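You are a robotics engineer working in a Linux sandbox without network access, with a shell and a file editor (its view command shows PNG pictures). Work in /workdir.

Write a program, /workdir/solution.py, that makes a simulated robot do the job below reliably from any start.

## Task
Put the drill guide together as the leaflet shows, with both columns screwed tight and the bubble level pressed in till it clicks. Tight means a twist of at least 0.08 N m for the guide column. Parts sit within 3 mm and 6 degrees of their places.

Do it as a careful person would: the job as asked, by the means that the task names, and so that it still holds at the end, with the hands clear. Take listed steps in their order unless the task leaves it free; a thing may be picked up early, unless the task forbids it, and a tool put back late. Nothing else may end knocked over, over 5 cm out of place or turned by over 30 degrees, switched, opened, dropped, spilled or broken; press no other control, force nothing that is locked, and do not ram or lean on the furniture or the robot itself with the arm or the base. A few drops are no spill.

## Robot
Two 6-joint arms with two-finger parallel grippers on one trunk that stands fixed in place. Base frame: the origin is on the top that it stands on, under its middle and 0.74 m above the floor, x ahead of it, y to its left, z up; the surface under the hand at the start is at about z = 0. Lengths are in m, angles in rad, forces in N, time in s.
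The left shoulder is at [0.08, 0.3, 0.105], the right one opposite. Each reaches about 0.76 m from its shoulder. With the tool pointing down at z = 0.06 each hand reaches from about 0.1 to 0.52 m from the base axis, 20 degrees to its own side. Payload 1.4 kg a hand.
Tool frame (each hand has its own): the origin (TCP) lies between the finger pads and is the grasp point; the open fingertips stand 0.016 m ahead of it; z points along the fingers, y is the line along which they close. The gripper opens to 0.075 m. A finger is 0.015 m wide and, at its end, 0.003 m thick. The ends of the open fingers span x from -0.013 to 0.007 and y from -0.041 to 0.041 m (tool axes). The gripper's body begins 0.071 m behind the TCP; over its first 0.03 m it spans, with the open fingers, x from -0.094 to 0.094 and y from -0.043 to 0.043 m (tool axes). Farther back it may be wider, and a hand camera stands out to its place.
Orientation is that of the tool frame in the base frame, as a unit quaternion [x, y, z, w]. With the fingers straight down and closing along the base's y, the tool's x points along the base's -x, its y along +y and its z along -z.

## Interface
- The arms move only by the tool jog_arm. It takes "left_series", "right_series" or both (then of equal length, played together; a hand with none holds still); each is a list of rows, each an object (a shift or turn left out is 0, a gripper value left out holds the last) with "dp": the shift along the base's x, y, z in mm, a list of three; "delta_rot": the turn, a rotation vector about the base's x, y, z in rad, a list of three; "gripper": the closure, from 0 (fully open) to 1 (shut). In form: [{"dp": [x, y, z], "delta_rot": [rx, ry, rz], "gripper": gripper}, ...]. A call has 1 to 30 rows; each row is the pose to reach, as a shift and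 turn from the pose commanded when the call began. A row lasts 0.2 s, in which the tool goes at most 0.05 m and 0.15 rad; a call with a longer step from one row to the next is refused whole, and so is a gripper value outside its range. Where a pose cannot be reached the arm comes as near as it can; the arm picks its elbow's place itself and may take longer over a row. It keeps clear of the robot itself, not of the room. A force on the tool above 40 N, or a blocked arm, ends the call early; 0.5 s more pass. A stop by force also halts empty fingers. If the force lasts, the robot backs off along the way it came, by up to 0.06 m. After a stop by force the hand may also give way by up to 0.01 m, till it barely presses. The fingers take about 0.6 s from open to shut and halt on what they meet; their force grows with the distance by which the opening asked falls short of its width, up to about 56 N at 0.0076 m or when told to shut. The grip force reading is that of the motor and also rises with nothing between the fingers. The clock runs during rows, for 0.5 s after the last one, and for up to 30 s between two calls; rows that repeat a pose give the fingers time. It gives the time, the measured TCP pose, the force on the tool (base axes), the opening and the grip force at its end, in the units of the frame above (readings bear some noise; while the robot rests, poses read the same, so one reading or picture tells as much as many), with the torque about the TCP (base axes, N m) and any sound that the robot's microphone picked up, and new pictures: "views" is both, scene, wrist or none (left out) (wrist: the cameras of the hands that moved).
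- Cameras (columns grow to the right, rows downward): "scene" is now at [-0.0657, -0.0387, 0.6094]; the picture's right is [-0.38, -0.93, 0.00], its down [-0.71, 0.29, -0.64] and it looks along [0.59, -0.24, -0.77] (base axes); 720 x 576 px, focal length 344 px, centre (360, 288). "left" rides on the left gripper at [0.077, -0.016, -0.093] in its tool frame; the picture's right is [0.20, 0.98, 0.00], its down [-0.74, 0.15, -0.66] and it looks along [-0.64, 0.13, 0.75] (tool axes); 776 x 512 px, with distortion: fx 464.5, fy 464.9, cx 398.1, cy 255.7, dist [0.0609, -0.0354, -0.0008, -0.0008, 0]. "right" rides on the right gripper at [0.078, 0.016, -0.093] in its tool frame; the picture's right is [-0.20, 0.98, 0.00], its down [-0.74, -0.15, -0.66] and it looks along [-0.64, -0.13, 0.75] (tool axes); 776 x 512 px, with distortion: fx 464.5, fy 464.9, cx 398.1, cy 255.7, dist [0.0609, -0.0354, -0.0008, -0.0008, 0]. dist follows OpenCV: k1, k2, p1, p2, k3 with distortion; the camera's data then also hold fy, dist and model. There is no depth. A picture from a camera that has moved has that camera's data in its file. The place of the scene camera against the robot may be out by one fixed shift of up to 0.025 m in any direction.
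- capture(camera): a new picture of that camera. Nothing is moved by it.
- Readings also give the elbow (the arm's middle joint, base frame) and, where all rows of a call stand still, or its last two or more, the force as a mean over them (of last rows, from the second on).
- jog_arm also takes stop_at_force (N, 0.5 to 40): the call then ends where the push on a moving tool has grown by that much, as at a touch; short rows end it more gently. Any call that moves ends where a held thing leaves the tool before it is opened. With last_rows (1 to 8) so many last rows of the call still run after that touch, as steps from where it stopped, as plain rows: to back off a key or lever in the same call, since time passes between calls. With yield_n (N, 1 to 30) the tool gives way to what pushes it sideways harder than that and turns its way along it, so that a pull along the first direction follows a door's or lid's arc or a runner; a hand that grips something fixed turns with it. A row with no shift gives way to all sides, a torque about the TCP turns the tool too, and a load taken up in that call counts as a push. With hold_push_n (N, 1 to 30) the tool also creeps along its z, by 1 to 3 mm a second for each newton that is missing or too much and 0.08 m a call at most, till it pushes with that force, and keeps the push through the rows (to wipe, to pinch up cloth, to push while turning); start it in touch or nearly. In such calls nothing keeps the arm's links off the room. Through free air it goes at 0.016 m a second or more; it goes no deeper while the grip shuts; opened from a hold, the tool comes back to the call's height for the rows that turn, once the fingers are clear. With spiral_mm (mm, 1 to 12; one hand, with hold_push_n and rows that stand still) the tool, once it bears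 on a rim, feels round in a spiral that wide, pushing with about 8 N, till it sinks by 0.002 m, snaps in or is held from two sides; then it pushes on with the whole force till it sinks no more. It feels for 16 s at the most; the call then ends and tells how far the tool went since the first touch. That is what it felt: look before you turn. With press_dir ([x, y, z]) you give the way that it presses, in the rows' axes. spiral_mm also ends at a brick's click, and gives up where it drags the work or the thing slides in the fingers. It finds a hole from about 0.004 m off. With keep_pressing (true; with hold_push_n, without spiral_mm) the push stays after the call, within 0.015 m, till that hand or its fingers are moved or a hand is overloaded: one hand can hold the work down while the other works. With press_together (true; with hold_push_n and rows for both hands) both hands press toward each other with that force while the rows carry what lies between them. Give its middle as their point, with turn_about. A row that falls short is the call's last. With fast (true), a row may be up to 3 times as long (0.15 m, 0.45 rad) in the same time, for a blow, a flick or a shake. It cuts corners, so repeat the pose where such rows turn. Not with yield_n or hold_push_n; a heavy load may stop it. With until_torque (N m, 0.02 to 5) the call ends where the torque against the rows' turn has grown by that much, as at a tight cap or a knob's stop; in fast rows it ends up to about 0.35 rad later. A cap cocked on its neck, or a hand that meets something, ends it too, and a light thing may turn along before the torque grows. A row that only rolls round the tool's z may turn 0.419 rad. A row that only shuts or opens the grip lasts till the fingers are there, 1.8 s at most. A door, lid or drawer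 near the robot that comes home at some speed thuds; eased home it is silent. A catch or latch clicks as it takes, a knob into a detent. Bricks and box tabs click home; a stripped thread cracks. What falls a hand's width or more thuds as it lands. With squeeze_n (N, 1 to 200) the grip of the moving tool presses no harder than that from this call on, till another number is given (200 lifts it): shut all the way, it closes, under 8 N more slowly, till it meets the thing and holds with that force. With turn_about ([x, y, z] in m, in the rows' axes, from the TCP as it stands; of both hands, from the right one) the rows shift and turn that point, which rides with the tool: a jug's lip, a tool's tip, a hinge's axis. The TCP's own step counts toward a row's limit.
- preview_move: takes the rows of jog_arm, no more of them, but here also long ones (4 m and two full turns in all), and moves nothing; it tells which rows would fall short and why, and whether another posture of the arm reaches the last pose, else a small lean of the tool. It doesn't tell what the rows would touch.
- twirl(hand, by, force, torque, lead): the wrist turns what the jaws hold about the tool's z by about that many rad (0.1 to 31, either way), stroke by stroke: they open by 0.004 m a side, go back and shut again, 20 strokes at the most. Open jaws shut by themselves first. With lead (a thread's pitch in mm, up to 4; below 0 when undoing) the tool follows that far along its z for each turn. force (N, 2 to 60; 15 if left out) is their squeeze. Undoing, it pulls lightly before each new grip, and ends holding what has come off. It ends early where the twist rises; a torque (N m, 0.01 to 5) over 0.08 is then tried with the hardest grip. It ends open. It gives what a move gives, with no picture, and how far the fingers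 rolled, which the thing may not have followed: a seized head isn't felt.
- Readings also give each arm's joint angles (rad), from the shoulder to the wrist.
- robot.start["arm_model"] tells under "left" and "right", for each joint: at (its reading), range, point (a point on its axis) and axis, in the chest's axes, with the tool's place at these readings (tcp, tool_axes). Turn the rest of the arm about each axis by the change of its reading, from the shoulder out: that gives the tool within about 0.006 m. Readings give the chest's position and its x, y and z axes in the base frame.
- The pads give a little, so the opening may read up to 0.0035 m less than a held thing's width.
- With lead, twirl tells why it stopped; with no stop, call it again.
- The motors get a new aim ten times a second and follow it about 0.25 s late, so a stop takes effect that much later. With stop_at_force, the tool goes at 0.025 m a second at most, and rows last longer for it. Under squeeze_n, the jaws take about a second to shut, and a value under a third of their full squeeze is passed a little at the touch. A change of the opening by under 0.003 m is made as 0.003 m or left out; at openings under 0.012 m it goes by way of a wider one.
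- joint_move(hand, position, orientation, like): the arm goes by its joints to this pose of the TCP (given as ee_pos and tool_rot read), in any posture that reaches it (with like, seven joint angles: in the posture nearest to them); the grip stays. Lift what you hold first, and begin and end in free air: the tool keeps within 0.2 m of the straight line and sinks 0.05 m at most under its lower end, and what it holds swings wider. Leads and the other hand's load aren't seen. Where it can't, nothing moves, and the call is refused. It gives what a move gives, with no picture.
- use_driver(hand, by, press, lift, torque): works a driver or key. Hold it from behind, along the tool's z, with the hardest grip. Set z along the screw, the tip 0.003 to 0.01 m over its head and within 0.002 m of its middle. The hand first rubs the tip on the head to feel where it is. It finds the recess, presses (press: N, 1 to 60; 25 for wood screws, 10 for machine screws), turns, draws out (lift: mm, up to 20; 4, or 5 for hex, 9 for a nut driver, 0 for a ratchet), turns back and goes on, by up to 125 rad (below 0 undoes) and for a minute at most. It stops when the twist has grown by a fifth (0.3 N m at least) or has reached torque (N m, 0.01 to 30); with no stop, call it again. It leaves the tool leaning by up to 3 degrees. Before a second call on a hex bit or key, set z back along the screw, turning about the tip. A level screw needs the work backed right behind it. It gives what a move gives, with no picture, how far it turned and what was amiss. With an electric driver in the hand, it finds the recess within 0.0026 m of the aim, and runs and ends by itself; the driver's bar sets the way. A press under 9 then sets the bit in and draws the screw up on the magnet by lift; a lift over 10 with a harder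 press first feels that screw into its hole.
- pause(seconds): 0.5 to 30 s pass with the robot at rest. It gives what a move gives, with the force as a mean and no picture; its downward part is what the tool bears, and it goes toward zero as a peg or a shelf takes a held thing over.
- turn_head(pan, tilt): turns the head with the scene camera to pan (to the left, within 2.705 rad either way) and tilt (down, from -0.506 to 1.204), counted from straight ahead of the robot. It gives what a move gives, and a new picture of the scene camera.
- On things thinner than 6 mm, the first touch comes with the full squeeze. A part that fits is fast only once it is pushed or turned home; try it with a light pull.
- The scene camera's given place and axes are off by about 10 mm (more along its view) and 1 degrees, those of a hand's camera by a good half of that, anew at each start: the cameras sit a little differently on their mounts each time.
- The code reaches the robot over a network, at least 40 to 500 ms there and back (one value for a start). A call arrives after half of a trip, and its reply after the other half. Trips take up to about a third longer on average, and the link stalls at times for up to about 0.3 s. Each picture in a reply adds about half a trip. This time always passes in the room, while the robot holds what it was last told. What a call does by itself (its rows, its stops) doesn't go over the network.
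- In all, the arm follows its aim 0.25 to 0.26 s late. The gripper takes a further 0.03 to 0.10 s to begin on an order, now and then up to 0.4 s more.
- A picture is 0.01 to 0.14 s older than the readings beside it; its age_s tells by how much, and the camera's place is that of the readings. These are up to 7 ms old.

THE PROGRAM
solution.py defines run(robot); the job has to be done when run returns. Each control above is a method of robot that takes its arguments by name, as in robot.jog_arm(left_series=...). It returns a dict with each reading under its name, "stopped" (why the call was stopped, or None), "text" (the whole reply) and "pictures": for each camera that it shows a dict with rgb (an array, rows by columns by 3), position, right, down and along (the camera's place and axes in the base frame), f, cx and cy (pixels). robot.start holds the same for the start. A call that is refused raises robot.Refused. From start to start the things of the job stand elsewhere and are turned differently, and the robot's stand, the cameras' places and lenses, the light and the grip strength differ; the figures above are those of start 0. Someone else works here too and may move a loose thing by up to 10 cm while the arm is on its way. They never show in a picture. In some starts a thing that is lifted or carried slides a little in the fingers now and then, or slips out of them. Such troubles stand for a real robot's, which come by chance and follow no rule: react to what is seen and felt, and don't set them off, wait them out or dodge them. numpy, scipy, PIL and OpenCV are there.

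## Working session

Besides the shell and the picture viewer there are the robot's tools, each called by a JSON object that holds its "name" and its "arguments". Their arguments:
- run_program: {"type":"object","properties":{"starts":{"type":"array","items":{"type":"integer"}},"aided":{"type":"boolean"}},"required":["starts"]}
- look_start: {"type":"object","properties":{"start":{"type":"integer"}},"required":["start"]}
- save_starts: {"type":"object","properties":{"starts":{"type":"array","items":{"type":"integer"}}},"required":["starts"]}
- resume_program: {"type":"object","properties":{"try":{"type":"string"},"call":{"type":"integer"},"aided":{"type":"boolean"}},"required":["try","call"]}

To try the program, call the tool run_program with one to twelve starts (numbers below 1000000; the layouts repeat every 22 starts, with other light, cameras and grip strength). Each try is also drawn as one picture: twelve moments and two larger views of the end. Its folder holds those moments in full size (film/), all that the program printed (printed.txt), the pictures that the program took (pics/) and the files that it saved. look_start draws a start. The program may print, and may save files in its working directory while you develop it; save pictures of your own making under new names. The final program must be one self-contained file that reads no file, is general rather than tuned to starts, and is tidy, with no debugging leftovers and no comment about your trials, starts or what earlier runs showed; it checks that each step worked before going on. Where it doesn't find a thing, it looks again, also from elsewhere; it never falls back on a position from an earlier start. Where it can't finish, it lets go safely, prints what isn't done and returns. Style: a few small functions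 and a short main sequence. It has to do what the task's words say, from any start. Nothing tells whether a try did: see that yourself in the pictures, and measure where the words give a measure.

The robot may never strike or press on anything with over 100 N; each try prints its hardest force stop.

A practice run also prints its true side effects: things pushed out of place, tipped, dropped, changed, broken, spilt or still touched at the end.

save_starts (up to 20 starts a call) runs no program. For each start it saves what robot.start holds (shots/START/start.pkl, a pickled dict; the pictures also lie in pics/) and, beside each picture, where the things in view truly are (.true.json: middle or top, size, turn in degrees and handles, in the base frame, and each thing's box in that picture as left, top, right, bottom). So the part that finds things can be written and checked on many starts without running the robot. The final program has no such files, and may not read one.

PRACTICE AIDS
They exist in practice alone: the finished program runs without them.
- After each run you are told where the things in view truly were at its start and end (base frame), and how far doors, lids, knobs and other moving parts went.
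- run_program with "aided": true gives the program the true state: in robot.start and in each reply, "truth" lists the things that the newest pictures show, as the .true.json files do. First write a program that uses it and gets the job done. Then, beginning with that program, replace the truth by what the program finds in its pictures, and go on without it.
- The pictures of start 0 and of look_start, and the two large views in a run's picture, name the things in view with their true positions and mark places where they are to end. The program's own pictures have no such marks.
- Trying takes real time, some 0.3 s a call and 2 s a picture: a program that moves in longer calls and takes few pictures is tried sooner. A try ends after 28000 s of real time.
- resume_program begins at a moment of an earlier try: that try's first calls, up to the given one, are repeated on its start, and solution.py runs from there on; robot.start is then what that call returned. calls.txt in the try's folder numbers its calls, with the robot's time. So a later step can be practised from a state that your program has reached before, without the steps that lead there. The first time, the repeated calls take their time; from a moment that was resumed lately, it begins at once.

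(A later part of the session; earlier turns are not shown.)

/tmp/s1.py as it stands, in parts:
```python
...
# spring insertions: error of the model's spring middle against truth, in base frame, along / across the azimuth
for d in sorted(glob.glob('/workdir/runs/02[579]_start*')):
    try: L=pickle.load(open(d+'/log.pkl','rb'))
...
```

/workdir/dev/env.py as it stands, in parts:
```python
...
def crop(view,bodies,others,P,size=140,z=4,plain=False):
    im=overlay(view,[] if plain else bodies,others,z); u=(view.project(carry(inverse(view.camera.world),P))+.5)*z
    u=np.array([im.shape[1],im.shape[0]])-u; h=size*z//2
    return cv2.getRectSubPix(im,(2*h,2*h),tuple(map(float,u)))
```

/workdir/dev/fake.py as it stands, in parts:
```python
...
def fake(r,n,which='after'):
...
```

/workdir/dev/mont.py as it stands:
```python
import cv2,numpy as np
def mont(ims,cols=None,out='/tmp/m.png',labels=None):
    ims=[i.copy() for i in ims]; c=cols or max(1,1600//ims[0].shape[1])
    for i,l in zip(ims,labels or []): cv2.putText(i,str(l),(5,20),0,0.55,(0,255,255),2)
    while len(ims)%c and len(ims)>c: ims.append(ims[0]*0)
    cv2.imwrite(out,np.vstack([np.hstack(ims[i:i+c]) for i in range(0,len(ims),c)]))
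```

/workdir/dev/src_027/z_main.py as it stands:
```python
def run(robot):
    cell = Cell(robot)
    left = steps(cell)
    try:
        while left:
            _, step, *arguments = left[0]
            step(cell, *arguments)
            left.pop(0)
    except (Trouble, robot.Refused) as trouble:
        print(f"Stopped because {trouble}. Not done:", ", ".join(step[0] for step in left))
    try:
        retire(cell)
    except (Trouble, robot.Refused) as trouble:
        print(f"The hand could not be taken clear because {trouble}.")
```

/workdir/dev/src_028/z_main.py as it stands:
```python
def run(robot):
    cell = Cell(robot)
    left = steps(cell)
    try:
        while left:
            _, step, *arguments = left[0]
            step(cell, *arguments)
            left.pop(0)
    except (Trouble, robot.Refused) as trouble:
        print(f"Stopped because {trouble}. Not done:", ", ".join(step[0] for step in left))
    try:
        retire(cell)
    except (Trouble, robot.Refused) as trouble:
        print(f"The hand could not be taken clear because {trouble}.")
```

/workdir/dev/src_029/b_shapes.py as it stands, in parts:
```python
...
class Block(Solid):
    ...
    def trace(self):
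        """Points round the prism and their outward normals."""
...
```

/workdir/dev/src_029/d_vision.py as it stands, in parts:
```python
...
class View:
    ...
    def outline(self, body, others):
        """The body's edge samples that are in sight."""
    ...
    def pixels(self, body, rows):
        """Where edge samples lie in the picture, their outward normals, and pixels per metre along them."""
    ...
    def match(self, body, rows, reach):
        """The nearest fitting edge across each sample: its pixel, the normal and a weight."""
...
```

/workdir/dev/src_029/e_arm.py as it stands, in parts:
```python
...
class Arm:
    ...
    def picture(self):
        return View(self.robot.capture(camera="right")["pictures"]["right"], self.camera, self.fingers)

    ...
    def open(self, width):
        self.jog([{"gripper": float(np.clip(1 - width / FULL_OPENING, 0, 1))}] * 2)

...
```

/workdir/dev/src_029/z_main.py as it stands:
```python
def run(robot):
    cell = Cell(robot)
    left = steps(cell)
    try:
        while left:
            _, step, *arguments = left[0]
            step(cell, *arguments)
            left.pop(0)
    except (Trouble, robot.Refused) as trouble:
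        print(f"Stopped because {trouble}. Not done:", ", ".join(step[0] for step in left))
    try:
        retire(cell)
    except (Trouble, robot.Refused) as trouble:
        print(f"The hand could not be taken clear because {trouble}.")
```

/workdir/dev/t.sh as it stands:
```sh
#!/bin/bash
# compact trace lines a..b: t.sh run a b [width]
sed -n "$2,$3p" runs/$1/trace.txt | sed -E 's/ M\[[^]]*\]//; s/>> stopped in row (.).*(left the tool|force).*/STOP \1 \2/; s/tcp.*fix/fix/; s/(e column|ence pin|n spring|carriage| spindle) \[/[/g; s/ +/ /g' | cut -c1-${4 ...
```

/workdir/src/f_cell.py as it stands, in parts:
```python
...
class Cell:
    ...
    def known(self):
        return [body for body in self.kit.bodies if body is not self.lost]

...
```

```bash
cd /workdir; dev/t.sh 032_start52 226 270 170; echo; dev/t.sh 032_start56 180 250 170
```

```text
 [139] preview_move every row is in reach
 > best_grasp at 13 az 72 lean 20 tool tilt 20 cpu 1.6
== pick level
 [140] t228 n2 dp[0 0 0] dr[0. 0. 0.] g0.53 -> [360.6 -96. 101.3] F[2.5 1.2 1. ] w35.2 gf0.1
 route [array([ 515., -253., 56.])] cpu 0.1
 [141] t230 n10 dp[ 163.5 -151.7 -42.2] dr[ 4.2 -2.3 10.9] -> [ 524.9 -248.2 58.2] F[7. 0. 0.3] w35.2 gf0.0
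 pic59 pick fix[-0.2 -1.7 0.4] boar87/0.60 base88/0.52 pin54/0.98 leve94/0.81 carr92/0.95 stan58/1.00 spin23/0.83
 [143] t234 n4 dp[ 4.2 22.1 -10.8] dr[-0.1 -0.2 0.6] stop_at_force=25 -> [ 528.3 -226. 47.2] F[-3.8 -0.5 -1.4] w35.2 gf0.0
 pic60 pick fix[0.5 0.5 0.3] boar78/0.87 base78/0.54 pin32/0.84 leve94/0.61 carr87/0.98 stan48/1.00
 [145] t236 n3 dp[ 5.1 18. -10.8] dr[-0.2 0.5 -0.4] stop_at_force=25 -> [ 532.8 -207.6 37.8] F[2.5 0.4 0.1] w35.2 gf0.0
 pic61 pick fix[ 0.1 -0.1 -0.5] boar58/0.95 base71/0.51 leve94/0.33 carr83/0.94 stan17/1.00
 !! pick the level is not where it should be
== recover level [ 0 -34]
 [147] t240 n2 dp[0 0 0] dr[0. 0. 0.] g0.53 -> [ 532.7 -207.2 37.7] F[-0.2 -0.1 0.1] w35.2 gf0.1
 [148] t242 n5 dp[ -8.1 -34.3 19.6] dr[-0.1 0. 0. ] -> [ 524.9 -242. 55. ] F[-4.7 -0.4 -2.2] w35.2 gf0.0
 [149] t244 n2 dp[0 0 0] dr[0. 0. 0.] g0.20 -> [ 525.4 -241.8 56.4] F[-1.9 -0.4 -1.1] w59.9 gf0.0
== find level
 route [array([ 471., -270., 150.])] cpu 0.1
 [150] t246 n7 dp[-43.5 -22.4 97. ] dr[ 1.3 -0.4 -36.9] -> [ 482.5 -263.4 152.7] F[4.2 0.7 1.4] w59.9 gf0.0
 pic62 find fix[-0.9 2.5 0.5] boar87/0.71 base92/0.92 carr250/1.00 stan54/1.00
 route [array([ 453., -254., 150.])] cpu 0.0
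 [152] t264 n4 dp[-17.6 11.5 0.4] dr[ 0.4 -0.5 -15.2] -> [ 464.5 -253.2 153. ] F[ 2. -0.7 2.4] w59.9 gf0.1
 pic63 find fix[-0. -2.1 0.5] boar86/0.70 base65/0.95 carr234/1.00 stan46/1.00
 route [array([ 478., -282., 150.])] cpu 0.0
 [154] t268 n5 dp[ 26.3 -24.2 -0.8] dr[-1. 0.2 25. ] -> [ 490.7 -277.3 154.4] F[-4.3 0.2 -1. ] w59.9 gf0.2
 pic64 find fix[-0.3 2. 0.1] boar83/0.71 base115/0.86 carr249/1.00 stan64/1.00 spin60/0.78
 > polish 0.92 mid[ 529. -212. 20.] t1 dir-157
 > found mid[ 529. -212. 20.] t0 dir-157 TRUE le level [ 537. -204. 20.] y-4.0 t0 cpu 22
 pic65 find fix[ 0.1 -0.1 0. ] boar83/0.71 base115/0.86 leve94/1.00 carr250/1.00 stan64/1.00 spin60/0.72
 [157] preview_move every row is in reach
 > best_grasp at 13 az 70 lean 20 tool tilt 20 cpu 1.5
== pick level
 [158] t278 n2 dp[0 0 0] dr[0. 0. 0.] g0.60 -> [ 490. -277.2 153.4] F[ 0.5 0.4 -0.4] w30.0 gf0.0
 route [array([ 527., -216., 79.])] cpu 0.1
 [159] t280 n6 dp[ 43.9 67.1 -72.5] dr[-0.4 0.1 25.1] -> [ 534.2 -211.1 82.5] F[-0.8 0.1 0.8] w30.0 gf0.2
 pic66 pick fix[ 0.2 -1.9 -0.5] boar51/0.65 base134/0.70 pin22/0.82 leve94/1.00 carr181/0.97 stan60/0.97 spin69/0.78
 [161] t283 n4 dp[ -0.7 2.5 -24.2] dr[0.5 0.2 0.5] stop_at_force=25 -> [ 532.6 -208.3 55.5] F[ 4. 1.4 -0.3] w30.0 gf0.1
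 pic67 pick fix[ 0.3 -1.1 -0.8] boar56/0.88 base126/0.71 pin10/0.90 leve94/0.97 carr106/0.93 stan50/1.00 spin22/0.64
 [163] t286 n3 dp[ 0.5 1.1 -18.5] dr[ 0.4 -0.6 -0.1] stop_at_force=25 -> [ 533.5 -206.6 37.4] F[-6.9 -1.7 -0.6] w30.0 gf0.0
 pic68 pick fix[ 0.2 -0.5 1.5] boar57/0.63 base95/0.58 leve94/0.37 carr75/0.76 stan26/1.00
 [165] t291 n4 dp[0 0 0] dr[0. 0. 0.] g1.00 squeeze_n=30 -> [ 533.3 -206.5 36.9] F[ 2.3 0.2 -0.4] w16.6 gf25.7
 pic69 pick fix[-0.5 1.1 -1.5] boar56/0.98 base112/0.63 leve59/0.36 carr60/0.95
 level [140.2 -96.5 -0. ] r[ 0.9 -0.6 8.3] le level [ 537. -204. 20.] y-4.0 t0
 [167] t293 n3 dp[ 0.2 -0.2 20. ] dr[-0. 0. 0.] -> [ 534.6 -207.1 57.9] F[-3.2 -0.2 -0.9] w16.6 gf25.9
== carry_over level [ 0 -34]

== pick level
 [110] t134 n2 dp[0 0 0] dr[0. 0. 0.] g0.53 -> [ 367.9 -121. 92.2] F[1.3 0.5 0.5] w35.0 gf0.0
 route [array([ 525., -255., 56.])] cpu 0.1
 [111] t137 n10 dp[ 154.5 -133.6 -37.6] dr[ 4.8 -2.5 -11. ] -> [ 520.6 -255.8 56. ] F[-3.8 -0.3 0.2] w35.0 gf0.1
 pic46 pick fix[0.7 0.1 0.3] boar75/0.76 base56/0.88 leve94/0.71 carr121/0.98 stan45/0.96 spin26/0.54
 [113] t140 n4 dp[ 11.3 18.2 -13.2] dr[-0.2 0.3 0.7] stop_at_force=25 -> [ 533.2 -237. 42.3] F[-3.8 -0.4 -0.6] w35.0 gf0.0
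 pic47 pick fix[ 0.3 -0.8 -0.4] boar69/0.75 base55/0.95 leve94/0.54 carr103/0.98 stan26/1.00
 [115] t142 n3 dp[ 8.3 16.1 -9.9] dr[-0.6 0.2 -0.1] stop_at_force=25 -> [ 542.5 -220.9 33.1] F[-3.3 -0.5 0.7] w35.0 gf0.1
 pic48 pick fix[ 0.1 -0.2 -0.2] boar63/0.68 leve94/0.20 carr97/0.85 stan12/1.00
 !! pick the level is not where it should be
== recover level [ 0 -34]
 [117] t146 n2 dp[0 0 0] dr[0. 0. 0.] g0.53 -> [ 542.5 -220.9 33.1] F[-2.7 -0.8 0.3] w35.0 gf0.1
 [118] t148 n5 dp[-17.8 -29.2 20. ] dr[ 0.1 -0.1 -0. ] -> [ 525.7 -249.8 51.4] F[ 3.8 0.7 -0.5] w35.0 gf0.0
 [119] t149 n2 dp[0 0 0] dr[0. 0. 0.] g0.20 -> [ 524.6 -249.8 51.9] F[ 0. 0. -0.4] w59.7 gf0.0
== find level
 route [array([ 487., -271., 150.])] cpu 0.1
 [120] t152 n6 dp[-41.1 -19.2 96.6] dr[ -0.7 0.1 -24.8] -> [ 483.8 -268.9 146.8] F[ 0.6 -0.4 -1.4] w59.7 gf0.0
 pic49 find fix[0.1 2.6 0.7] boar88/0.72 base60/0.97 carr255/1.00 stan58/1.00
 route [array([ 470., -255., 150.])] cpu 0.0
 [122] t169 n4 dp[-17.2 13.5 0.8] dr[ -1.1 0.3 -15.4] -> [ 466.7 -254.7 148.8] F[ 0.5 -0.1 0. ] w59.7 gf0.0
 pic50 find fix[-0.1 -2.2 1.4] boar81/0.81 base32/1.00 carr243/1.00 stan68/0.99
 route [array([ 494., -284., 150.])] cpu 0.1
 [124] t172 n5 dp[ 23.7 -27.7 -2.3] dr[ 1.7 -1. 24.8] -> [ 489.5 -283.3 147.4] F[-3.8 0.3 -1.5] w59.7 gf0.1
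 pic51 find fix[-0.2 2.1 -0.6] boar85/0.71 base91/0.90 carr252/1.00 stan59/1.00 spin47/0.55
 > polish 0.91 mid[ 546. -217. 21.] t1 dir-160
 > found mid[ 546. -217. 21.] t0 dir-160 TRUE le level [ 543. -218. 20.] y-1.0 t0 cpu 22
 pic52 find fix[ 0. -0.1 -0. ] boar85/0.71 base91/0.91 leve94/0.91 carr252/1.00 stan59/1.00 spin46/0.54
 [127] preview_move every row is in reach
 > best_grasp at 13 az 52 lean 20 tool tilt 20 cpu 1.6
== pick level
 [128] t182 n2 dp[0 0 0] dr[0. 0. 0.] g0.60 -> [ 489.2 -283. 146.7] F[ 0.3 -0.5 0.3] w30.0 gf0.1
 route [array([ 543., -221., 80.])] cpu 0.0
 [129] t184 n6 dp[ 51.6 59.3 -70.1] dr[-0.3 0.1 7.6] -> [ 541.5 -225. 76.7] F[-3.4 -0.2 -1. ] w30.0 gf0.0
 pic53 pick fix[ 0.5 -2.4 -1.3] boar72/0.72 base19/0.79 leve94/0.00 carr193/1.00 stan40/1.00
 !! pick the level is not where it should be
== recover level [ 0 -34]
 [131] t185 n2 dp[0 0 0] dr[0. 0. 0.] g0.60 -> [ 541.6 -225. 76.7] F[-3.8 -1.1 -1. ] w30.0 gf0.2
 [132] t187 n5 dp[-22.2 -26.3 19.8] dr[ 0.1 -0.1 -0. ] -> [ 520.4 -250.4 95.6] F[3.4 0.2 1.4] w30.0 gf0.0
 [133] t188 n2 dp[0 0 0] dr[0. 0. 0.] g0.20 -> [ 520. -250. 95.8] F[2.2 0.4 1.2] w60.0 gf0.1
== find level
 route [array([ 487., -271., 150.])] cpu 0.0
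 [134] t190 n4 dp[-36.7 -19.1 52.5] dr[ -0.6 0.4 -17. ] -> [ 485.3 -267.3 148.8] F[3. 0.4 0.9] w60.0 gf0.0
 pic54 find fix[-0.1 2.5 0.8] boar86/0.72 base58/0.98 carr255/1.00 stan62/1.00
 route [array([ 471., -337., 180.])] cpu 0.0
 [136] t211 n5 dp[-18.7 -68.6 28.6] dr[ 6.3 -8. 4. ] -> [ 463.4 -337.2 177.7] F[ 0.9 -1.1 -0.3] w60.0 gf0.1
 pic55 find fix[-0.2 -2.2 1. ] boar83/0.72 base70/0.97 carr255/1.00 stan69/1.00
 route [array([ 445., -333., 150.])] cpu 0.1
 [138] t232 n6 dp[-23.9 7.3 -31.2] dr[ -5. 9.5 -29.1] -> [ 439.5 -329.5 147.7] F[ 0.3 -0.8 0.8] w60.0 gf0.1
 pic56 find fix[-0.8 1.3 -0. ] boar72/0.58 carr236/1.00 stan47/1.00
 route [array([ 410., -268., 130.])] cpu 0.1
 [140] t256 n12 dp[-32.1 64.2 -20. ] dr[-5.2 6.9 69.8] -> [ 408.1 -266.8 127. ] F[-2. -1.4 -0.6] w60.0 gf0.0
 pic57 find fix[ 2.7 -0.8 -0.2] boar163/0.69 base231/0.84 bush72/0.99 pin54/1.00 spri49/0.98 carr137/1.00
 route [array([ 426., -226., 130.])] cpu 0.1
 [142] t275 n10 dp[12.8 42.6 1.1] dr[ -2.7 0.7 -59.6] -> [ 421. -223.5 127.8] F[ 2. -0.6 2.3] w60.0 gf0.0
 pic58 find fix[-1.8 0.4 -0.5] boar46/1.00 base149/0.82 bush62/1.00 pin16/0.88 carr256/0.99 stan53/1.00
 route [array([ 439., -238., 130.])] cpu 0.0
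 [144] t278 n5 dp[ 14.9 -13.4 0.5] dr[ 1. -0.5 24.6] -> [ 435.9 -236.8 128.4] F[-2.6 -0.1 0.3] w60.0 gf0.1
 pic59 find fix[-0.2 1.5 0.3] boar92/0.62 base142/0.80 bush72/0.99 pin54/0.93 carr227/1.00 stan116/0.99 spin73/0.82
 > polish 0.91 mid[ 458. -205. 20.] t2 dir-145
 > found mid[ 458. -205. 20.] t0 dir-145 TRUE le level [ 454. -204. 20.] y-2.0 t0 cpu 80
 pic60 find fix[ 0. -0. 0.1] boar92/0.62 base142/0.80 bush72/0.99 pin54/0.93 leve94/0.97 carr227/1.00 stan116/1.00 spin74/0.80
 [147] preview_move every row is in reach
 > best_grasp at 13 az 40 lean 20 tool tilt 20 cpu 0.9
== pick level
 [148] t286 n2 dp[0 0 0] dr[0. 0. 0.] g0.60 -> [ 435.6 -236.5 127.4] F[-1.1 -0.7 -0.4] w30.0 gf0.1
 route [array([ 454., -208., 79.])] cpu 0.0
 [149] t288 n4 dp[ 16.2 27.3 -51.2] dr[ 6.8 -7.7 -4.9] -> [ 453.8 -209.9 77.7] F[2.1 0.7 0.6] w30.0 gf0.1
 pic61 pick fix[-0.6 -2.8 -0.6] boar84/0.95 base147/0.81 bush19/1.00 pin13/0.92 leve94/0.99 carr107/1.00 stan72/1.00 spin60/0.43
 [151] t290 n4 dp[ -1.5 3.3 -24. ] dr[ 0.5 -0.1 0.3] stop_at_force=25 -> [ 451.1 -206. 53.9] F[ 0.3 -0.4 1.4] w30.0 gf0.1
 pic62 pick fix[-0.1 0.5 0. ] boar84/1.00 base109/0.73 bush11/1.00 leve94/0.97 carr83/0.95 stan71/0.93 spin30/0.53
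 [153] t293 n3 dp[ 1.3 -1.3 -22.3] dr[-0.4 -0.2 -0.1] stop_at_force=25 -> [ 452.4 -207.2 31.2] F[0.6 0.1 1.1] w30.0 gf0.1
```

```bash
cd /workdir; cat dev/x1.py; cat dev/vm.py; cat dev/fake.py
```

```text
TAG=['']; CELL=[None]
_look=Cell.look
def look(s,wide=False,doubts=(),tag=''):
    CELL[0]=s; b=state(s.arm,s.kit); g=s.grasp; v=_look(s,wide,doubts); record(v,s.arm,s.kit,tag or TAG[0],b)
    if s.held: say('     held',np.round(foot(s,s.held),1),'t',tilt(s.held.world),'SLID' if g is not s.grasp else '',tr(s.arm.robot,s.held.name))
    for p in doubts:
        if p is not s.held: say('     ',p.name,fmt(inverse(s.kit.base.world)@p.world),tr(s.arm.robot,p.name))
    return v
Cell.look=look
_refit=View.refit
def refit(v,b,m,*a):
    l=m.local; h=v.tally(b); r=_refit(v,b,m,*a)
    if r: say('     REFIT',m.name,np.round(change(l,m.local)/doubt(1,1,1,1),1),np.round(h,2),np.round(v.tally(b),2))
    return r
View.refit=refit
def tr(robot,*names):
    t=getattr(robot,'truth',None) or []
    if isinstance(t,dict): t=t.get('things',[])
    return ' | '.join(f"{x['name'][-8:]} {np.round(np.array(x['centre'])*1000,1)} y{x['yaw']} t{x.get('tilt')}" for x in t if any(' '+n in x['name'] for n in names))
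def tilt(T): return round(np.arccos(np.clip(T[2,2],-1,1))/DEG)
def axis(p,T): return f"mid{np.round(carry(T,p.size[1]/2*UP)*1000)} t{tilt(T)} dir{round(np.arctan2(T[1,2],T[0,2])/DEG) if p.name!='carriage' else round(heading(T)/DEG)}"
def _wrap(name):
    f=globals()[name]
    def g(*a,**k):
        t=time.process_time(); quiet=name in('best_grasp','best_pinch','best_turn','best_rest','polish')
        if not quiet: say('==',name,*[x.name if isinstance(x,Body) else np.round(x.at) for x in a[1:3] if isinstance(x,(Body,Seat))]); TAG[0]=name
        try: r=f(*a,**k)
        except Trouble as e:
            if not hasattr(e,'told'): say('   !!',name,e); e.told=1
            raise
        if name in('best_grasp','best_pinch'):
            if r is None: say('   >',name,'none')
            else: T=a[1].world@r[1][2]; say('   >',name,'at',r[0].point[2],'az',round(np.arctan2(-T[0,1],T[1,1])/DEG),'lean',round(np.arccos(-r[1][2][2,2])/DEG),'tool tilt',180-tilt(T),'cpu',round(time.process_time()-t,1))
        if name=='best_turn' and TAG[0] in('lift','carry_over'): say('      yaw',np.round(r[0],2),np.round(heading(pose(turn=r[1].turn))/DEG))
        if name=='best_rest' and TAG[0]=='put_down' and r[1]: say('   > rest',np.round(r[0],2),axis(a[1],seated(a[0],r[1],r[1].rest)))
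        if name=='polish': say('   > polish',np.round(r[0],2),axis(a[1],r[1]))
        if name=='find': say('   > found',axis(a[1],a[1].world),'TRUE',tr(a[0].arm.robot,a[1].name),'cpu',round(time.process_time()-t))
        return r
    globals()[name]=g
for _n in ('pick','lift','carry_over','insert','gauge','let_go','leave_seated','fit_level','fit_column','best_grasp','best_pinch','best_rest','best_turn','find','polish','put_down','recover','touch_down','check_base','retire'): _wrap(_n)
_route=Cell.route
def route(s,goal):
    t=time.process_time(); r=_route(s,goal); say('   route',[np.round(p[:3,3]*1000) for p in r],'cpu',round(time.process_time()-t,1)); return r
Cell.route=route
def restore(robot,no,run,pic):
    now=robot.start; st=pickle.load(open(f'/workdir/shots/{no}/start.pkl','rb')); robot.start=st
    c=Cell(robot); CELL[0]=c; e=[e for e in pickle.load(open(f'/workdir/runs/{run}/log.pkl','rb')) if e['n']<=pic][-1]
    al=c.kit.all+[c.arm.tool,c.arm.camera,c.pads]
    for b,(n,par,loc) in zip(al,e['after']):
        b.parent=al[par] if par is not None else None; b.local=loc
        if b.parent is c.pads: c.held=b
    c.grasp=c.pads.local.copy(); [setattr(c.kit.all[k],'stray',True) for k in e.get('strays',[])]; c.arm.linkage.__dict__.update(e['linkage'])
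    c.arm.take(now); NPIC[0]=pic
    return c
import sys,cv2,numpy as np
# mont.py run out x0 y0 x1 y1 zoom n n n
run=sys.argv[1]; x0,y0,x1,y1=map(int,sys.argv[2:6]); z=float(sys.argv[6]); ims=[]
for n in sys.argv[7:]:
    im=cv2.imread(f'/workdir/runs/{run}/v{int(n):03d}.jpg')[y0:y1,x0:x1]; im=cv2.resize(im,None,fx=z,fy=z,interpolation=cv2.INTER_CUBIC)
    cv2.putText(im,n,(5,25),0,0.8,(0,255,255),2); ims.append(im)
c=max(1,1600//ims[0].shape[1])
while len(ims)%c and len(ims)>c: ims.append(ims[0]*0)
cv2.imwrite('/tmp/m.png',np.vstack([np.hstack(ims[i:i+c]) for i in range(0,len(ims),c)]))
# a cell without a robot, in the state of a logged picture
exec(open('/workdir/dev/env.py').read())
class Fake:
    class Refused(Exception): pass
    def __init__(s,no): s.start=load_start(no%22)
    def preview_move(s,**k): return {'text':''}
def fake(r,n,which='after'):
    e=[e for e in pickle.load(open(run_dir(r)+'/log.pkl','rb')) if e['n']<=n][-1]
    c=Cell(Fake(int(run_dir(r).split('start')[-1]))); al=c.kit.all+[c.arm.tool,c.arm.camera,c.pads]
    for b,(nm,par,loc) in zip(al,e[which]):
        b.parent=al[par] if par is not None else None; b.local=loc
        if b.parent is c.pads: c.held=b
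    c.grasp=c.pads.local; c.arm.read,c.arm.angles=e['read'],e['q']; c.arm.fingers.adjust(e['w'])
    if 'linkage' in e: c.arm.linkage.__dict__.update(e['linkage']); c.kit.bodies=[c.kit.all[k] for k in e['known']] if 'strays' not in e else c.kit.bodies; c.lost=([b for k,b in enumerate(c.kit.all) if k not in e['known']]+[None])[0]; [setattr(c.kit.all[k],'stray',True) for k in e.get('strays',[])]
    c.arm.learn(False)
    fs=pics_of(r); c.arm.picture=lambda: View(load_pic(fs[n]),c.arm.camera,c.arm.fingers)
    return c,e
```

```bash
cd /workdir; python dev/vm.py 032_start52 200 100 600 480 1.3 59 60 61 66 67 68; cp /tmp/m.png /tmp/m1.png; python dev/vm.py 032_start56 200 100 600 480 1.3 46 47 48 61 62 63; cp /tmp/m.png /tmp/m2.png; cat dev/env.py
```

```text
import glob,pickle,numpy as np,sys
exec(''.join(open(f).read() for f in sorted(glob.glob('/workdir/src/[a-z]_*.py')) if not f.endswith('z_main.py')))
np.set_printoptions(linewidth=220,suppress=True,precision=2)
def load_start(n): return pickle.load(open(f'/workdir/shots/{n}/start.pkl','rb'))
import json,os,copy
sys.path.insert(0,'/workdir/dev'); from mont import mont
exec(open('/workdir/dev/dbg.py').read())
def run_dir(r): return sorted(glob.glob(f'/workdir/runs/{r}*'),key=len)[0]
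def pics_of(r): return sorted(glob.glob(run_dir(r)+'/pics/*_right.json'),key=lambda f:int(os.path.basename(f).split('_')[0]))
def load_pic(f):
    p=json.load(open(f)); p['rgb']=cv2.imread(f[:-5]+'.png')[:,:,::-1].copy(); return p
def replay(r,n,which='after',f=None):
    "kit, tool, view for logged picture n of run r"
    e=[e for e in pickle.load(open(run_dir(r)+'/log.pkl','rb')) if e['n']==n][-1]
    kit=Kit(); tool=Body('tool'); cam=Body('camera',tool); fing=Fingers('fingers',tool); fing.adjust(e['w'])
    al=kit.bodies+[tool,cam,Body('pads',tool)]
    for b,(nm,par,loc) in zip(al,e[which]): b.parent=al[par] if par is not None else None; b.local=loc
    fs=pics_of(r); first=min(x['n'] for x in pickle.load(open(run_dir(r)+'/log.pkl','rb')))
    return kit,tool,View(load_pic(fs[n if first<4 else n-first+(len(fs)>0 and fs[0].endswith('000_right.json'))]),cam,fing),e
def crop(view,bodies,others,P,size=140,z=4,plain=False):
    im=overlay(view,[] if plain else bodies,others,z); u=(view.project(carry(inverse(view.camera.world),P))+.5)*z
    u=np.array([im.shape[1],im.shape[0]])-u; h=size*z//2
    return cv2.getRectSubPix(im,(2*h,2*h),tuple(map(float,u)))
```

View /tmp/m1.png

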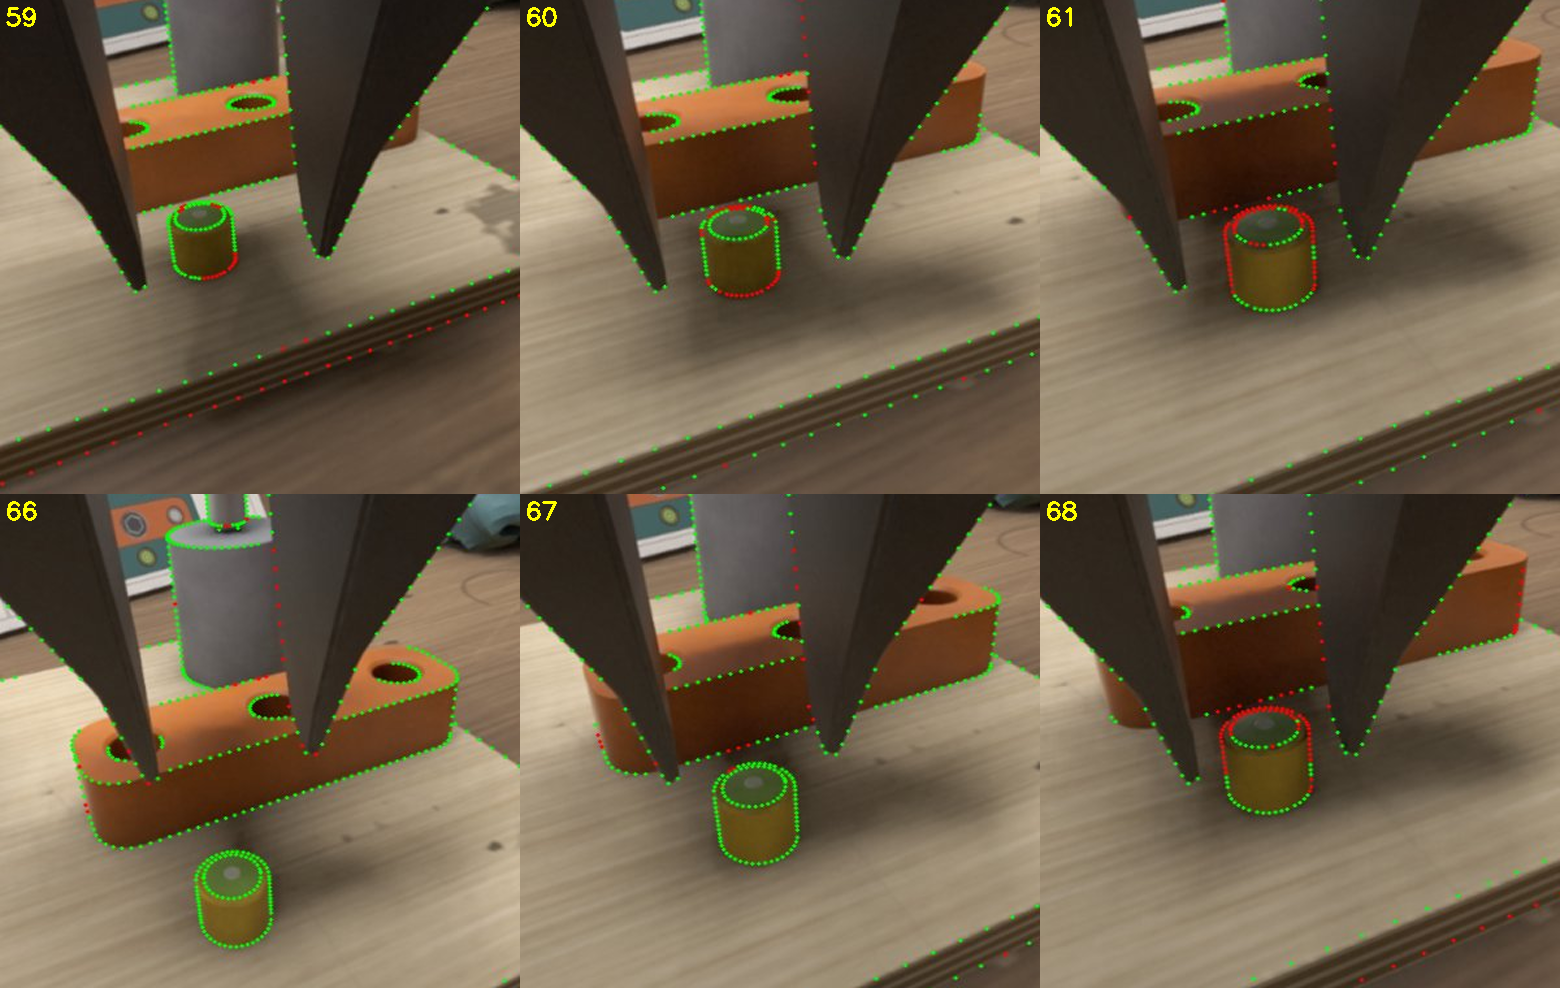

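```bash
cd /workdir; cat > /tmp/p1.py <<'E'
import glob,re,os,collections,numpy as np
S=collections.defaultdict(list); fails=[]
for d in sorted(glob.glob('runs/0*_start*')):
    if int(os.path.basename(d)[:3])<25: continue
    try: txt=open(d+'/trace.txt').read().split('\n')
    except Exception: continue
    for i,l in enumerate(txt):
        m=re.match(r'== pick (\w+)',l)
        if not m: continue
        nm=m.group(1); j=i+1; sh=[]
        while j<len(txt) and not txt[j].startswith('==') and 'squeeze_n' not in txt[j]:
            if txt[j].startswith('  pic'):
                f=re.findall(r' '+nm[:4]+r'(\d+)/([\d.]+)',txt[j]); sh.append(max([float(b) for a,b in f],default=-1) if len(f)<2 else float(max(f,key=lambda x:int(x[0]))[1]))
            if '!!' in txt[j] and 'where it should' in txt[j]: fails.append((os.path.basename(d),nm,sh[:]))
            j+=1
        for k,s in enumerate(sh): S[nm,k].append(s)
for k in sorted(S): print(k,len(S[k]),np.round(np.percentile(S[k],[0,3,10,50]),2))
for f in fails: print(f)
E
python /tmp/p1.py
```

```text
('bushing', 0) 62 [0.17 0.8  0.92 0.97]
('bushing', 1) 61 [0.89 0.9  0.94 0.97]
('bushing', 2) 50 [0.82 0.86 0.89 0.96]
('carriage', 0) 94 [0.02 0.19 0.89 0.95]
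('carriage', 1) 90 [0.74 0.79 0.81 0.92]
('carriage', 2) 90 [0.64 0.73 0.77 0.89]
('column', 0) 159 [0.   0.59 0.86 0.93]
('column', 1) 154 [0.32 0.71 0.83 0.93]
('column', 2) 149 [0.22 0.81 0.87 0.93]
('level', 0) 53 [0.   0.39 0.75 0.96]
('level', 1) 51 [0.54 0.6  0.8  0.96]
('level', 2) 51 [0.2  0.31 0.38 0.8 ]
('pin', 0) 172 [0.16 0.66 0.76 0.89]
('pin', 1) 169 [0.39 0.6  0.69 0.84]
('pin', 2) 161 [0.44 0.57 0.64 0.75]
('spindle', 0) 36 [0.67 0.67 0.7  0.8 ]
('spindle', 1) 36 [0.69 0.7  0.72 0.79]
('spindle', 2) 36 [0.6  0.63 0.67 0.74]
('spring', 0) 83 [0.1  0.59 0.73 0.86]
('spring', 1) 81 [0.6  0.72 0.8  0.89]
('spring', 2) 81 [0.72 0.75 0.77 0.91]
('025_start1', 'carriage', [0.13])
('025_start25', 'bushing', [0.17])
('025_start5', 'column', [0.0])
('025_start5', 'column', [0.0])
('027_start29', 'level', [0.0])
('027_start31', 'carriage', [0.04])
('027_start31', 'column', [0.41, 0.32, 0.22])
('027_start31', 'column', [0.18])
('028_start36', 'pin', [0.64])
('028_start36', 'pin', [0.16])
('028_start36', 'pin', [0.95])
('029_start45', 'spring', [0.1])
('029_start45', 'spring', [0.23])
('029_start46', 'carriage', [0.02])
('032_start52', 'level', [0.81, 0.61, 0.33])
('032_start53', 'carriage', [0.2])
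('032_start56', 'level', [0.71, 0.54, 0.2])
('032_start56', 'level', [0.0])
('032_start59', 'level', [0.84, 0.59, 0.33])
```

```bash
cd /workdir; cat > /tmp/p2.py <<'E'
exec(open('/workdir/dev/fake.py').read())
ims=[]
for r,n in (('032_start52',61),('032_start56',48),('032_start56',47),('032_start59',50)):
    c,e=fake(r,n); v=c.arm.picture(); lv=c.kit.parts['level'][0]
    rows=v.outline(lv,c.known()); px,nn,sc=v.pixels(lv,rows); f,_,w=v.match(lv,rows,4); err=((f-px)*nn).sum(1)
    z=rows[:,2]*1000; kind=np.where(rows[:,9]>0,'lens',np.where(z>14,'top',np.where(z<1.2,'foot',np.where(nn[:,0]>0,'sideA','sideB'))))
    print(r,n,'px/mm',round(sc.mean()/1000,1),{k:(int((kind==k).sum()),round(float(np.median(err[kind==k])),1),round(float(np.median(w[kind==k])),2)) for k in set(kind)})
    ims.append(np.vstack([crop(v,[lv],c.known(),lv.middle,100,4,p) for p in (True,False)]))
cv2.imwrite('/tmp/m.png',np.hstack(ims))
E
python /tmp/p2.py
```

```text
032_start52 61 px/mm 3.0 {np.str_('top'): (22, 0.5, 0.0), np.str_('sideA'): (10, -0.7, 0.06), np.str_('lens'): (34, -0.8, 0.1), np.str_('sideB'): (10, -0.5, 0.07), np.str_('foot'): (18, -0.2, 0.26)}
032_start56 48 px/mm 3.2 {np.str_('top'): (21, 0.0, 0.0), np.str_('sideA'): (10, -1.0, 0.0), np.str_('lens'): (34, -0.8, 0.09), np.str_('sideB'): (10, 0.0, 0.03), np.str_('foot'): (19, -0.1, 0.18)}
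032_start56 47 px/mm 2.7 {np.str_('top'): (21, -0.3, 0.01), np.str_('sideA'): (10, -0.0, 0.12), np.str_('lens'): (34, 0.3, 0.22), np.str_('sideB'): (10, -0.2, 0.06), np.str_('foot'): (19, -0.3, 0.07)}
032_start59 50 px/mm 3.0 {np.str_('top'): (21, 0.5, 0.0), np.str_('sideA'): (10, -1.1, 0.0), np.str_('lens'): (34, -1.2, 0.02), np.str_('sideB'): (10, -0.2, 0.11), np.str_('foot'): (19, -0.1, 0.23)}
```

View /tmp/m.png

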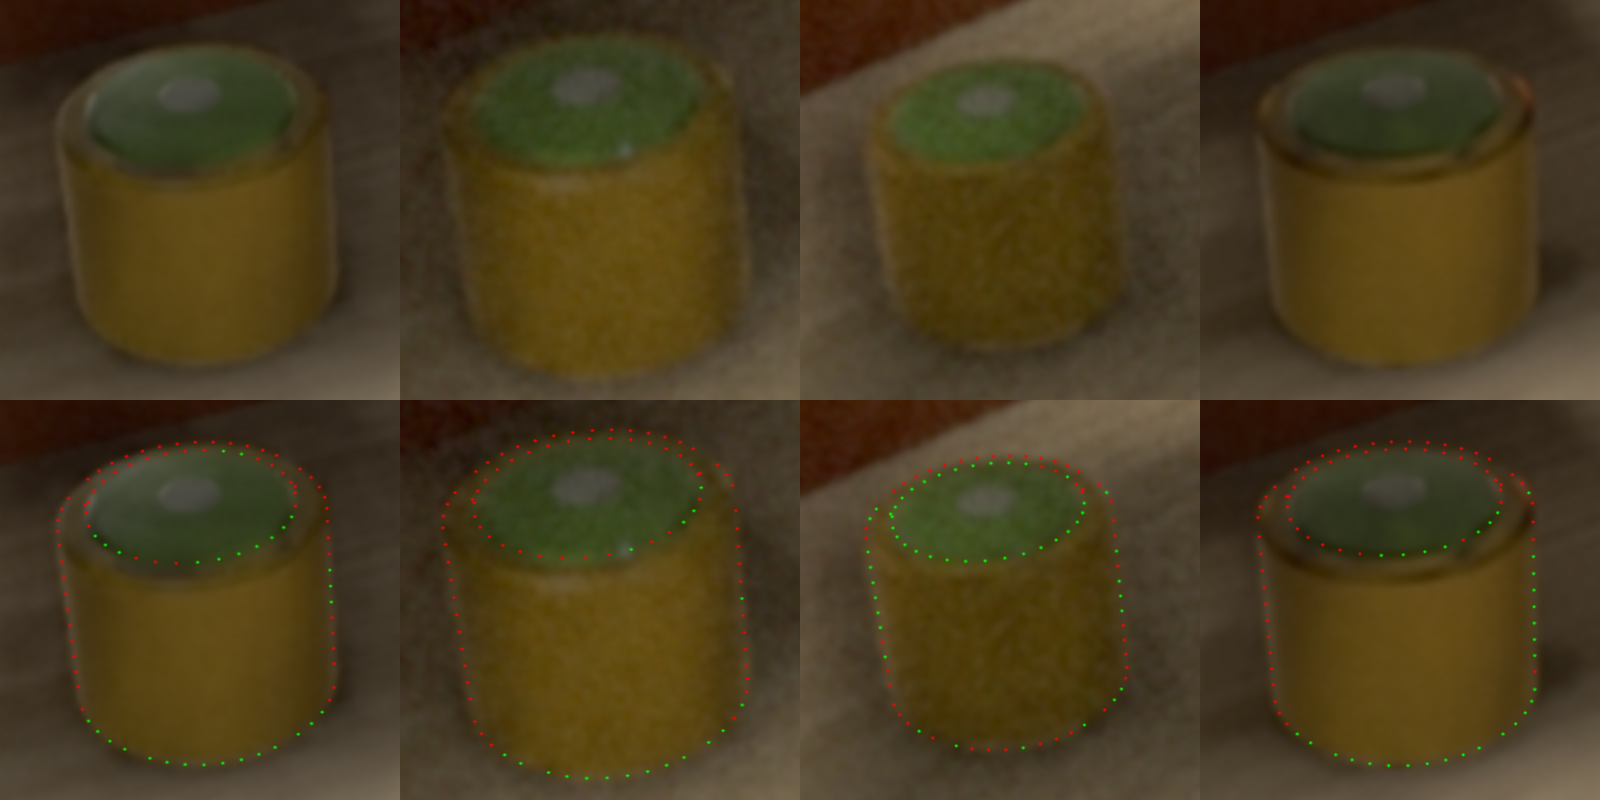

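```bash
cd /workdir; cat > /tmp/p3.py <<'E'
import glob,re,os,collections,numpy as np
S=collections.defaultdict(list); T=collections.Counter()
for d in sorted(glob.glob('runs/0*_start*')):
    r=int(os.path.basename(d)[:3])
    if r<25: continue
    try: txt=open(d+'/trace.txt').read().split('\n')
    except Exception: continue
    for i,l in enumerate(txt):
        if '!!' in l and r in (29,32): T[re.sub(r'\s+',' ',l)]+=1
        m=re.match(r'== leave_seated (\w+) \[ *(-?\d+)',l)
        if not m: continue
        nm=m.group(1); j=i+2; last=None
        while j<len(txt) and not txt[j].startswith(('==','####')):
            if txt[j].startswith('  pic') and 'let_go' in txt[j]: last=txt[j]
            j+=1
        if last:
            f=re.findall(r' '+nm[:4]+r'(\d+)/([\d.]+)',last)
            S[nm,m.group(2)].append((min([float(b) for a,b in f],default=-1),os.path.basename(d),f))
for k in sorted(S):
    v=sorted(S[k]); print(k,len(v),np.round(np.percentile([x[0] for x in v],[0,5,20,50]),2),[(x[1],x[2]) for x in v[:2]])
for k,v in T.most_common(): print(v,k)
E
python /tmp/p3.py; sed -i 's/02\[579\]_start/032_start/' /tmp/s1.py; python /tmp/s1.py 2>&1 | cut -c1-150
```

```text
('bushing', '0') 49 [0.69 0.74 0.96 0.99] [('032_start59', [('72', '0.69')]), ('032_start56', [('72', '0.71')])]
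('carriage', '0') 34 [0.76 0.81 0.82 0.86] [('029_start40', [('138', '0.76')]), ('027_start33', [('134', '0.80')])]
('carriage', '85') 40 [0.74 0.79 0.87 0.94] [('026_start25', [('228', '0.74')]), ('032_start71', [('228', '0.75')])]
('column', '-48') 45 [0.81 0.84 0.89 0.93] [('028_start34', [('109', '0.88'), ('226', '0.81')]), ('028_start31', [('226', '0.83')])]
('column', '48') 55 [0.19 0.86 0.9  0.93] [('027_start26', [('130', '0.19')]), ('025_start20', [('178', '0.75')])]
('level', '0') 48 [0.78 0.84 0.86 0.89] [('029_start50', [('37', '0.78')]), ('032_start53', [('36', '0.83')])]
('pin', '-24') 56 [0.58 0.84 0.93 0.94] [('027_start27', [('52', '0.58'), ('55', '0.89')]), ('025_start20', [('11', '0.82'), ('54', '0.85')])]
('pin', '24') 57 [0.09 0.86 0.93 0.95] [('027_start27', [('53', '0.09')]), ('028_start35', [('52', '0.17')])]
('spindle', '0') 32 [0.56 0.58 0.61 0.67] [('029_start44', [('59', '0.56')]), ('032_start60', [('70', '0.56')])]
('spring', '-48') 35 [0.65 0.67 0.7  0.75] [('032_start56', [('92', '0.65'), ('92', '0.73')]), ('029_start49', [('92', '0.66'), ('92', '0.85')])]
('spring', '48') 35 [-1.    0.63  0.75  0.79] [('029_start45', []), ('032_start57', [('69', '0.55')])]
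5  !! best_pinch the hand has no room at the pin
4  !! pick the level is not where it should be
3  !! leave_seated the bushing is not where it should be
2  !! pick the spring is not where it should be
2  !! pick the carriage is not where it should be
2  !! pick the pin is not in the hand
1  !! lift the carriage did not come up
1  !! lift the spindle did not come up
1  !! carry_over the arm was stopped on its way
1  !! leave_seated the spring is not where it should be
1  !! find the spring was not found
1  !! pick no clear way was found
1  !! lift the spring did not come up
1  !! lift the pin did not come up
032_start52 48 az 63 tries 1 [ 4.2 -1.1  0.6] [ 2.8 -1.   3. ] [ 1.3 -0.2  0.4] colu53/0.79 stan28/0.29 spin98/0.85 spri44/0.98
032_start52 -48 az 62 tries 1 [2.  1.  2.4] [-1.   0.9 -3.1] [ 1.4 -0.2 -3.2] colu116/0.68 stan36/0.86 spin76/0.84 spri63/0.97
032_start53 48 az 66 tries 1 [ 4.2 -2.1  0.4] [ 3.   0.4 -2.5] [-0.7  0.3 -2.9] colu31/1.00 stan23/0.87 spin93/0.80 spri45/0.82
032_start53 -48 az 66 tries 1 [ 0.3 -0.1  0.8] [-0.3  0.1 -1.1] [ 0.  -0.1 -3.5] colu136/0.75 colu31/1.00 stan56/0.96 spin99/0.75 spri47/0.96
032_start54 48 az 69 tries 2 [ 0.7 -0.5 -2.4] [ 2.  -0.5 -1.3] [ 2.3  0.4 -2.5] colu59/0.93 colu25/0.72 stan43/0.70 spin97/0.88 spri42/0.98
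032_start54 -48 az 69 tries 1 [-1.5 -0.  -2.9] [-0.8 -0.1 -0.2] [-0.5  0.  -2.5] colu143/0.87 colu71/0.92 spri13/0.54 stan64/0.98 spin99/0.69 spri42/0
032_start55 48 az 61 tries 2 [ 4.  -1.   1.4] [ 5.8 -4.6  1. ] [ 4.  -3.   1.9] spin66/0.86 spri57/0.95
032_start55 -48 az 71 tries 1 [ 2.1 -1.4 -4. ] [ 0.3 -0.3 -0.5] [ 0.3 -0.6  0.4] colu126/0.89 colu34/0.94 stan40/0.47 spin85/0.84 spri44/0.95
032_start56 48 az 60 tries 1 [ 4.5 -1.5  0.8] [ 4.  -0.3 -2.5] [-1.1  0.7 -2.6] colu27/0.93 stan26/0.88 spin95/0.81 spri47/0.79
032_start56 -48 az 70 tries 1 [-0.4 -0.4  0.9] [-0.2 -0.4  0. ] [ 0.5 -0.3 -2.5] colu134/0.80 colu33/0.88 stan41/0.95 spin85/0.82 spri45/0.78
032_start57 48 az 55 tries 1 [ 2.4 -1.5  0.3] [ 5.3 -4.5 -0.1] [ 3.4 -3.2 -0.8] spin65/0.86 spri68/0.90
032_start57 -48 az 65 tries 1 [1.2 0.1 1.6] [-0.1 -0.9 -0. ] [ 0.1 -0.9 -2.8] colu136/0.73 colu30/1.00 stan46/0.83 spin98/0.74 spri45/0.96
032_start58 48 az 63 tries 1 [ 1.7 -2.6  0.7] [ 1.1 -0.  -1. ] [-1.4  0.7 -2.7] colu64/0.91 stan46/0.98 spin96/0.86 spri42/0.86
032_start58 -48 az 73 tries 1 [ 1.7 -1.6 -5.7] [-1.3 -0.2 -0.7] [-0.1 -0.1 -2.5] colu141/0.82 colu64/0.95 stan57/0.79 spin99/0.83 spri42/0.90
032_start59 48 az 73 tries 1 [ 0.7 -2.5  0.8] [ 0.6 -0.8 -0.7] [-0.8  0.1 -3. ] colu38/0.95 stan34/0.56 spin96/0.86 spri39/0.87
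032_start59 -48 az 73 tries 1 [ 2.6 -0.8 -0.6] [ 0.8 -1.6  0. ] [-0.5 -0.2 -3.5] colu140/0.85 colu35/0.89 stan43/1.00 spin62/0.73 spri42/0.86
032_start60 48 az 65 tries 1 [ 4.  -2.   1.5] [ 7.7 -3.3  2.9] [ 1.2 -0.5 -0.4] colu47/0.89 stan23/0.52 spin94/0.88 spri43/0.98
032_start60 -48 az 65 tries 1 [-0.5  0.2 -1.3] [-0.2 -0.8 -0.7] [ 0.  -0.9 -3.1] colu138/0.75 colu32/1.00 stan53/0.94 spin99/0.80 spri43/0.88
032_start61 48 az 70 tries 1 [ 2.2 -2.3 -3. ] [ 3.  -0.8 -1.9] [-0.5 -0.2 -2.9] colu35/0.97 stan25/0.92 spin97/0.87 spri43/0.95
032_start61 -48 az 70 tries 1 [ 1.3 -0.1 -0.5] [ 1.  -0.3 -1.2] [ 1.7 -0.5 -3.2] colu139/0.80 colu47/0.96 stan57/0.98 spin99/0.79 spri43/0.98
032_start67 48 az 68 tries 1 [ 0.7 -0.5 -3.8] [ 2.1 -0.6 -1.8] [ 1.1 -0.1 -3.1] colu66/0.86 colu14/0.86 stan39/0.72 spin97/0.87 spri43/0.95
032_start67 -48 az 68 tries 1 [-1.   1.  -3.8] [ 0.1 -0.1 -1.1] [ 0.8 -0.9 -3.9] colu143/0.91 colu53/1.00 spri15/0.73 stan73/1.00 spin100/0.61 spri41/
032_start71 48 az 70 tries 2 [ 2.5 -1.5 -2.7] [ 3.3 -0.1 -2.2] [ 3.  -0.1 -2. ] colu40/0.97 colu23/0.78 stan36/0.61 spin97/0.86 spri41/0.95
032_start71 -48 az 70 tries 1 [ 0.5 -0.3 -1.3] [-0.3  0.1 -0.6] [-0.2 -0.6 -0.1] colu142/0.78 colu44/0.98 stan53/0.74 spin99/0.81 spri42/0.98
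```

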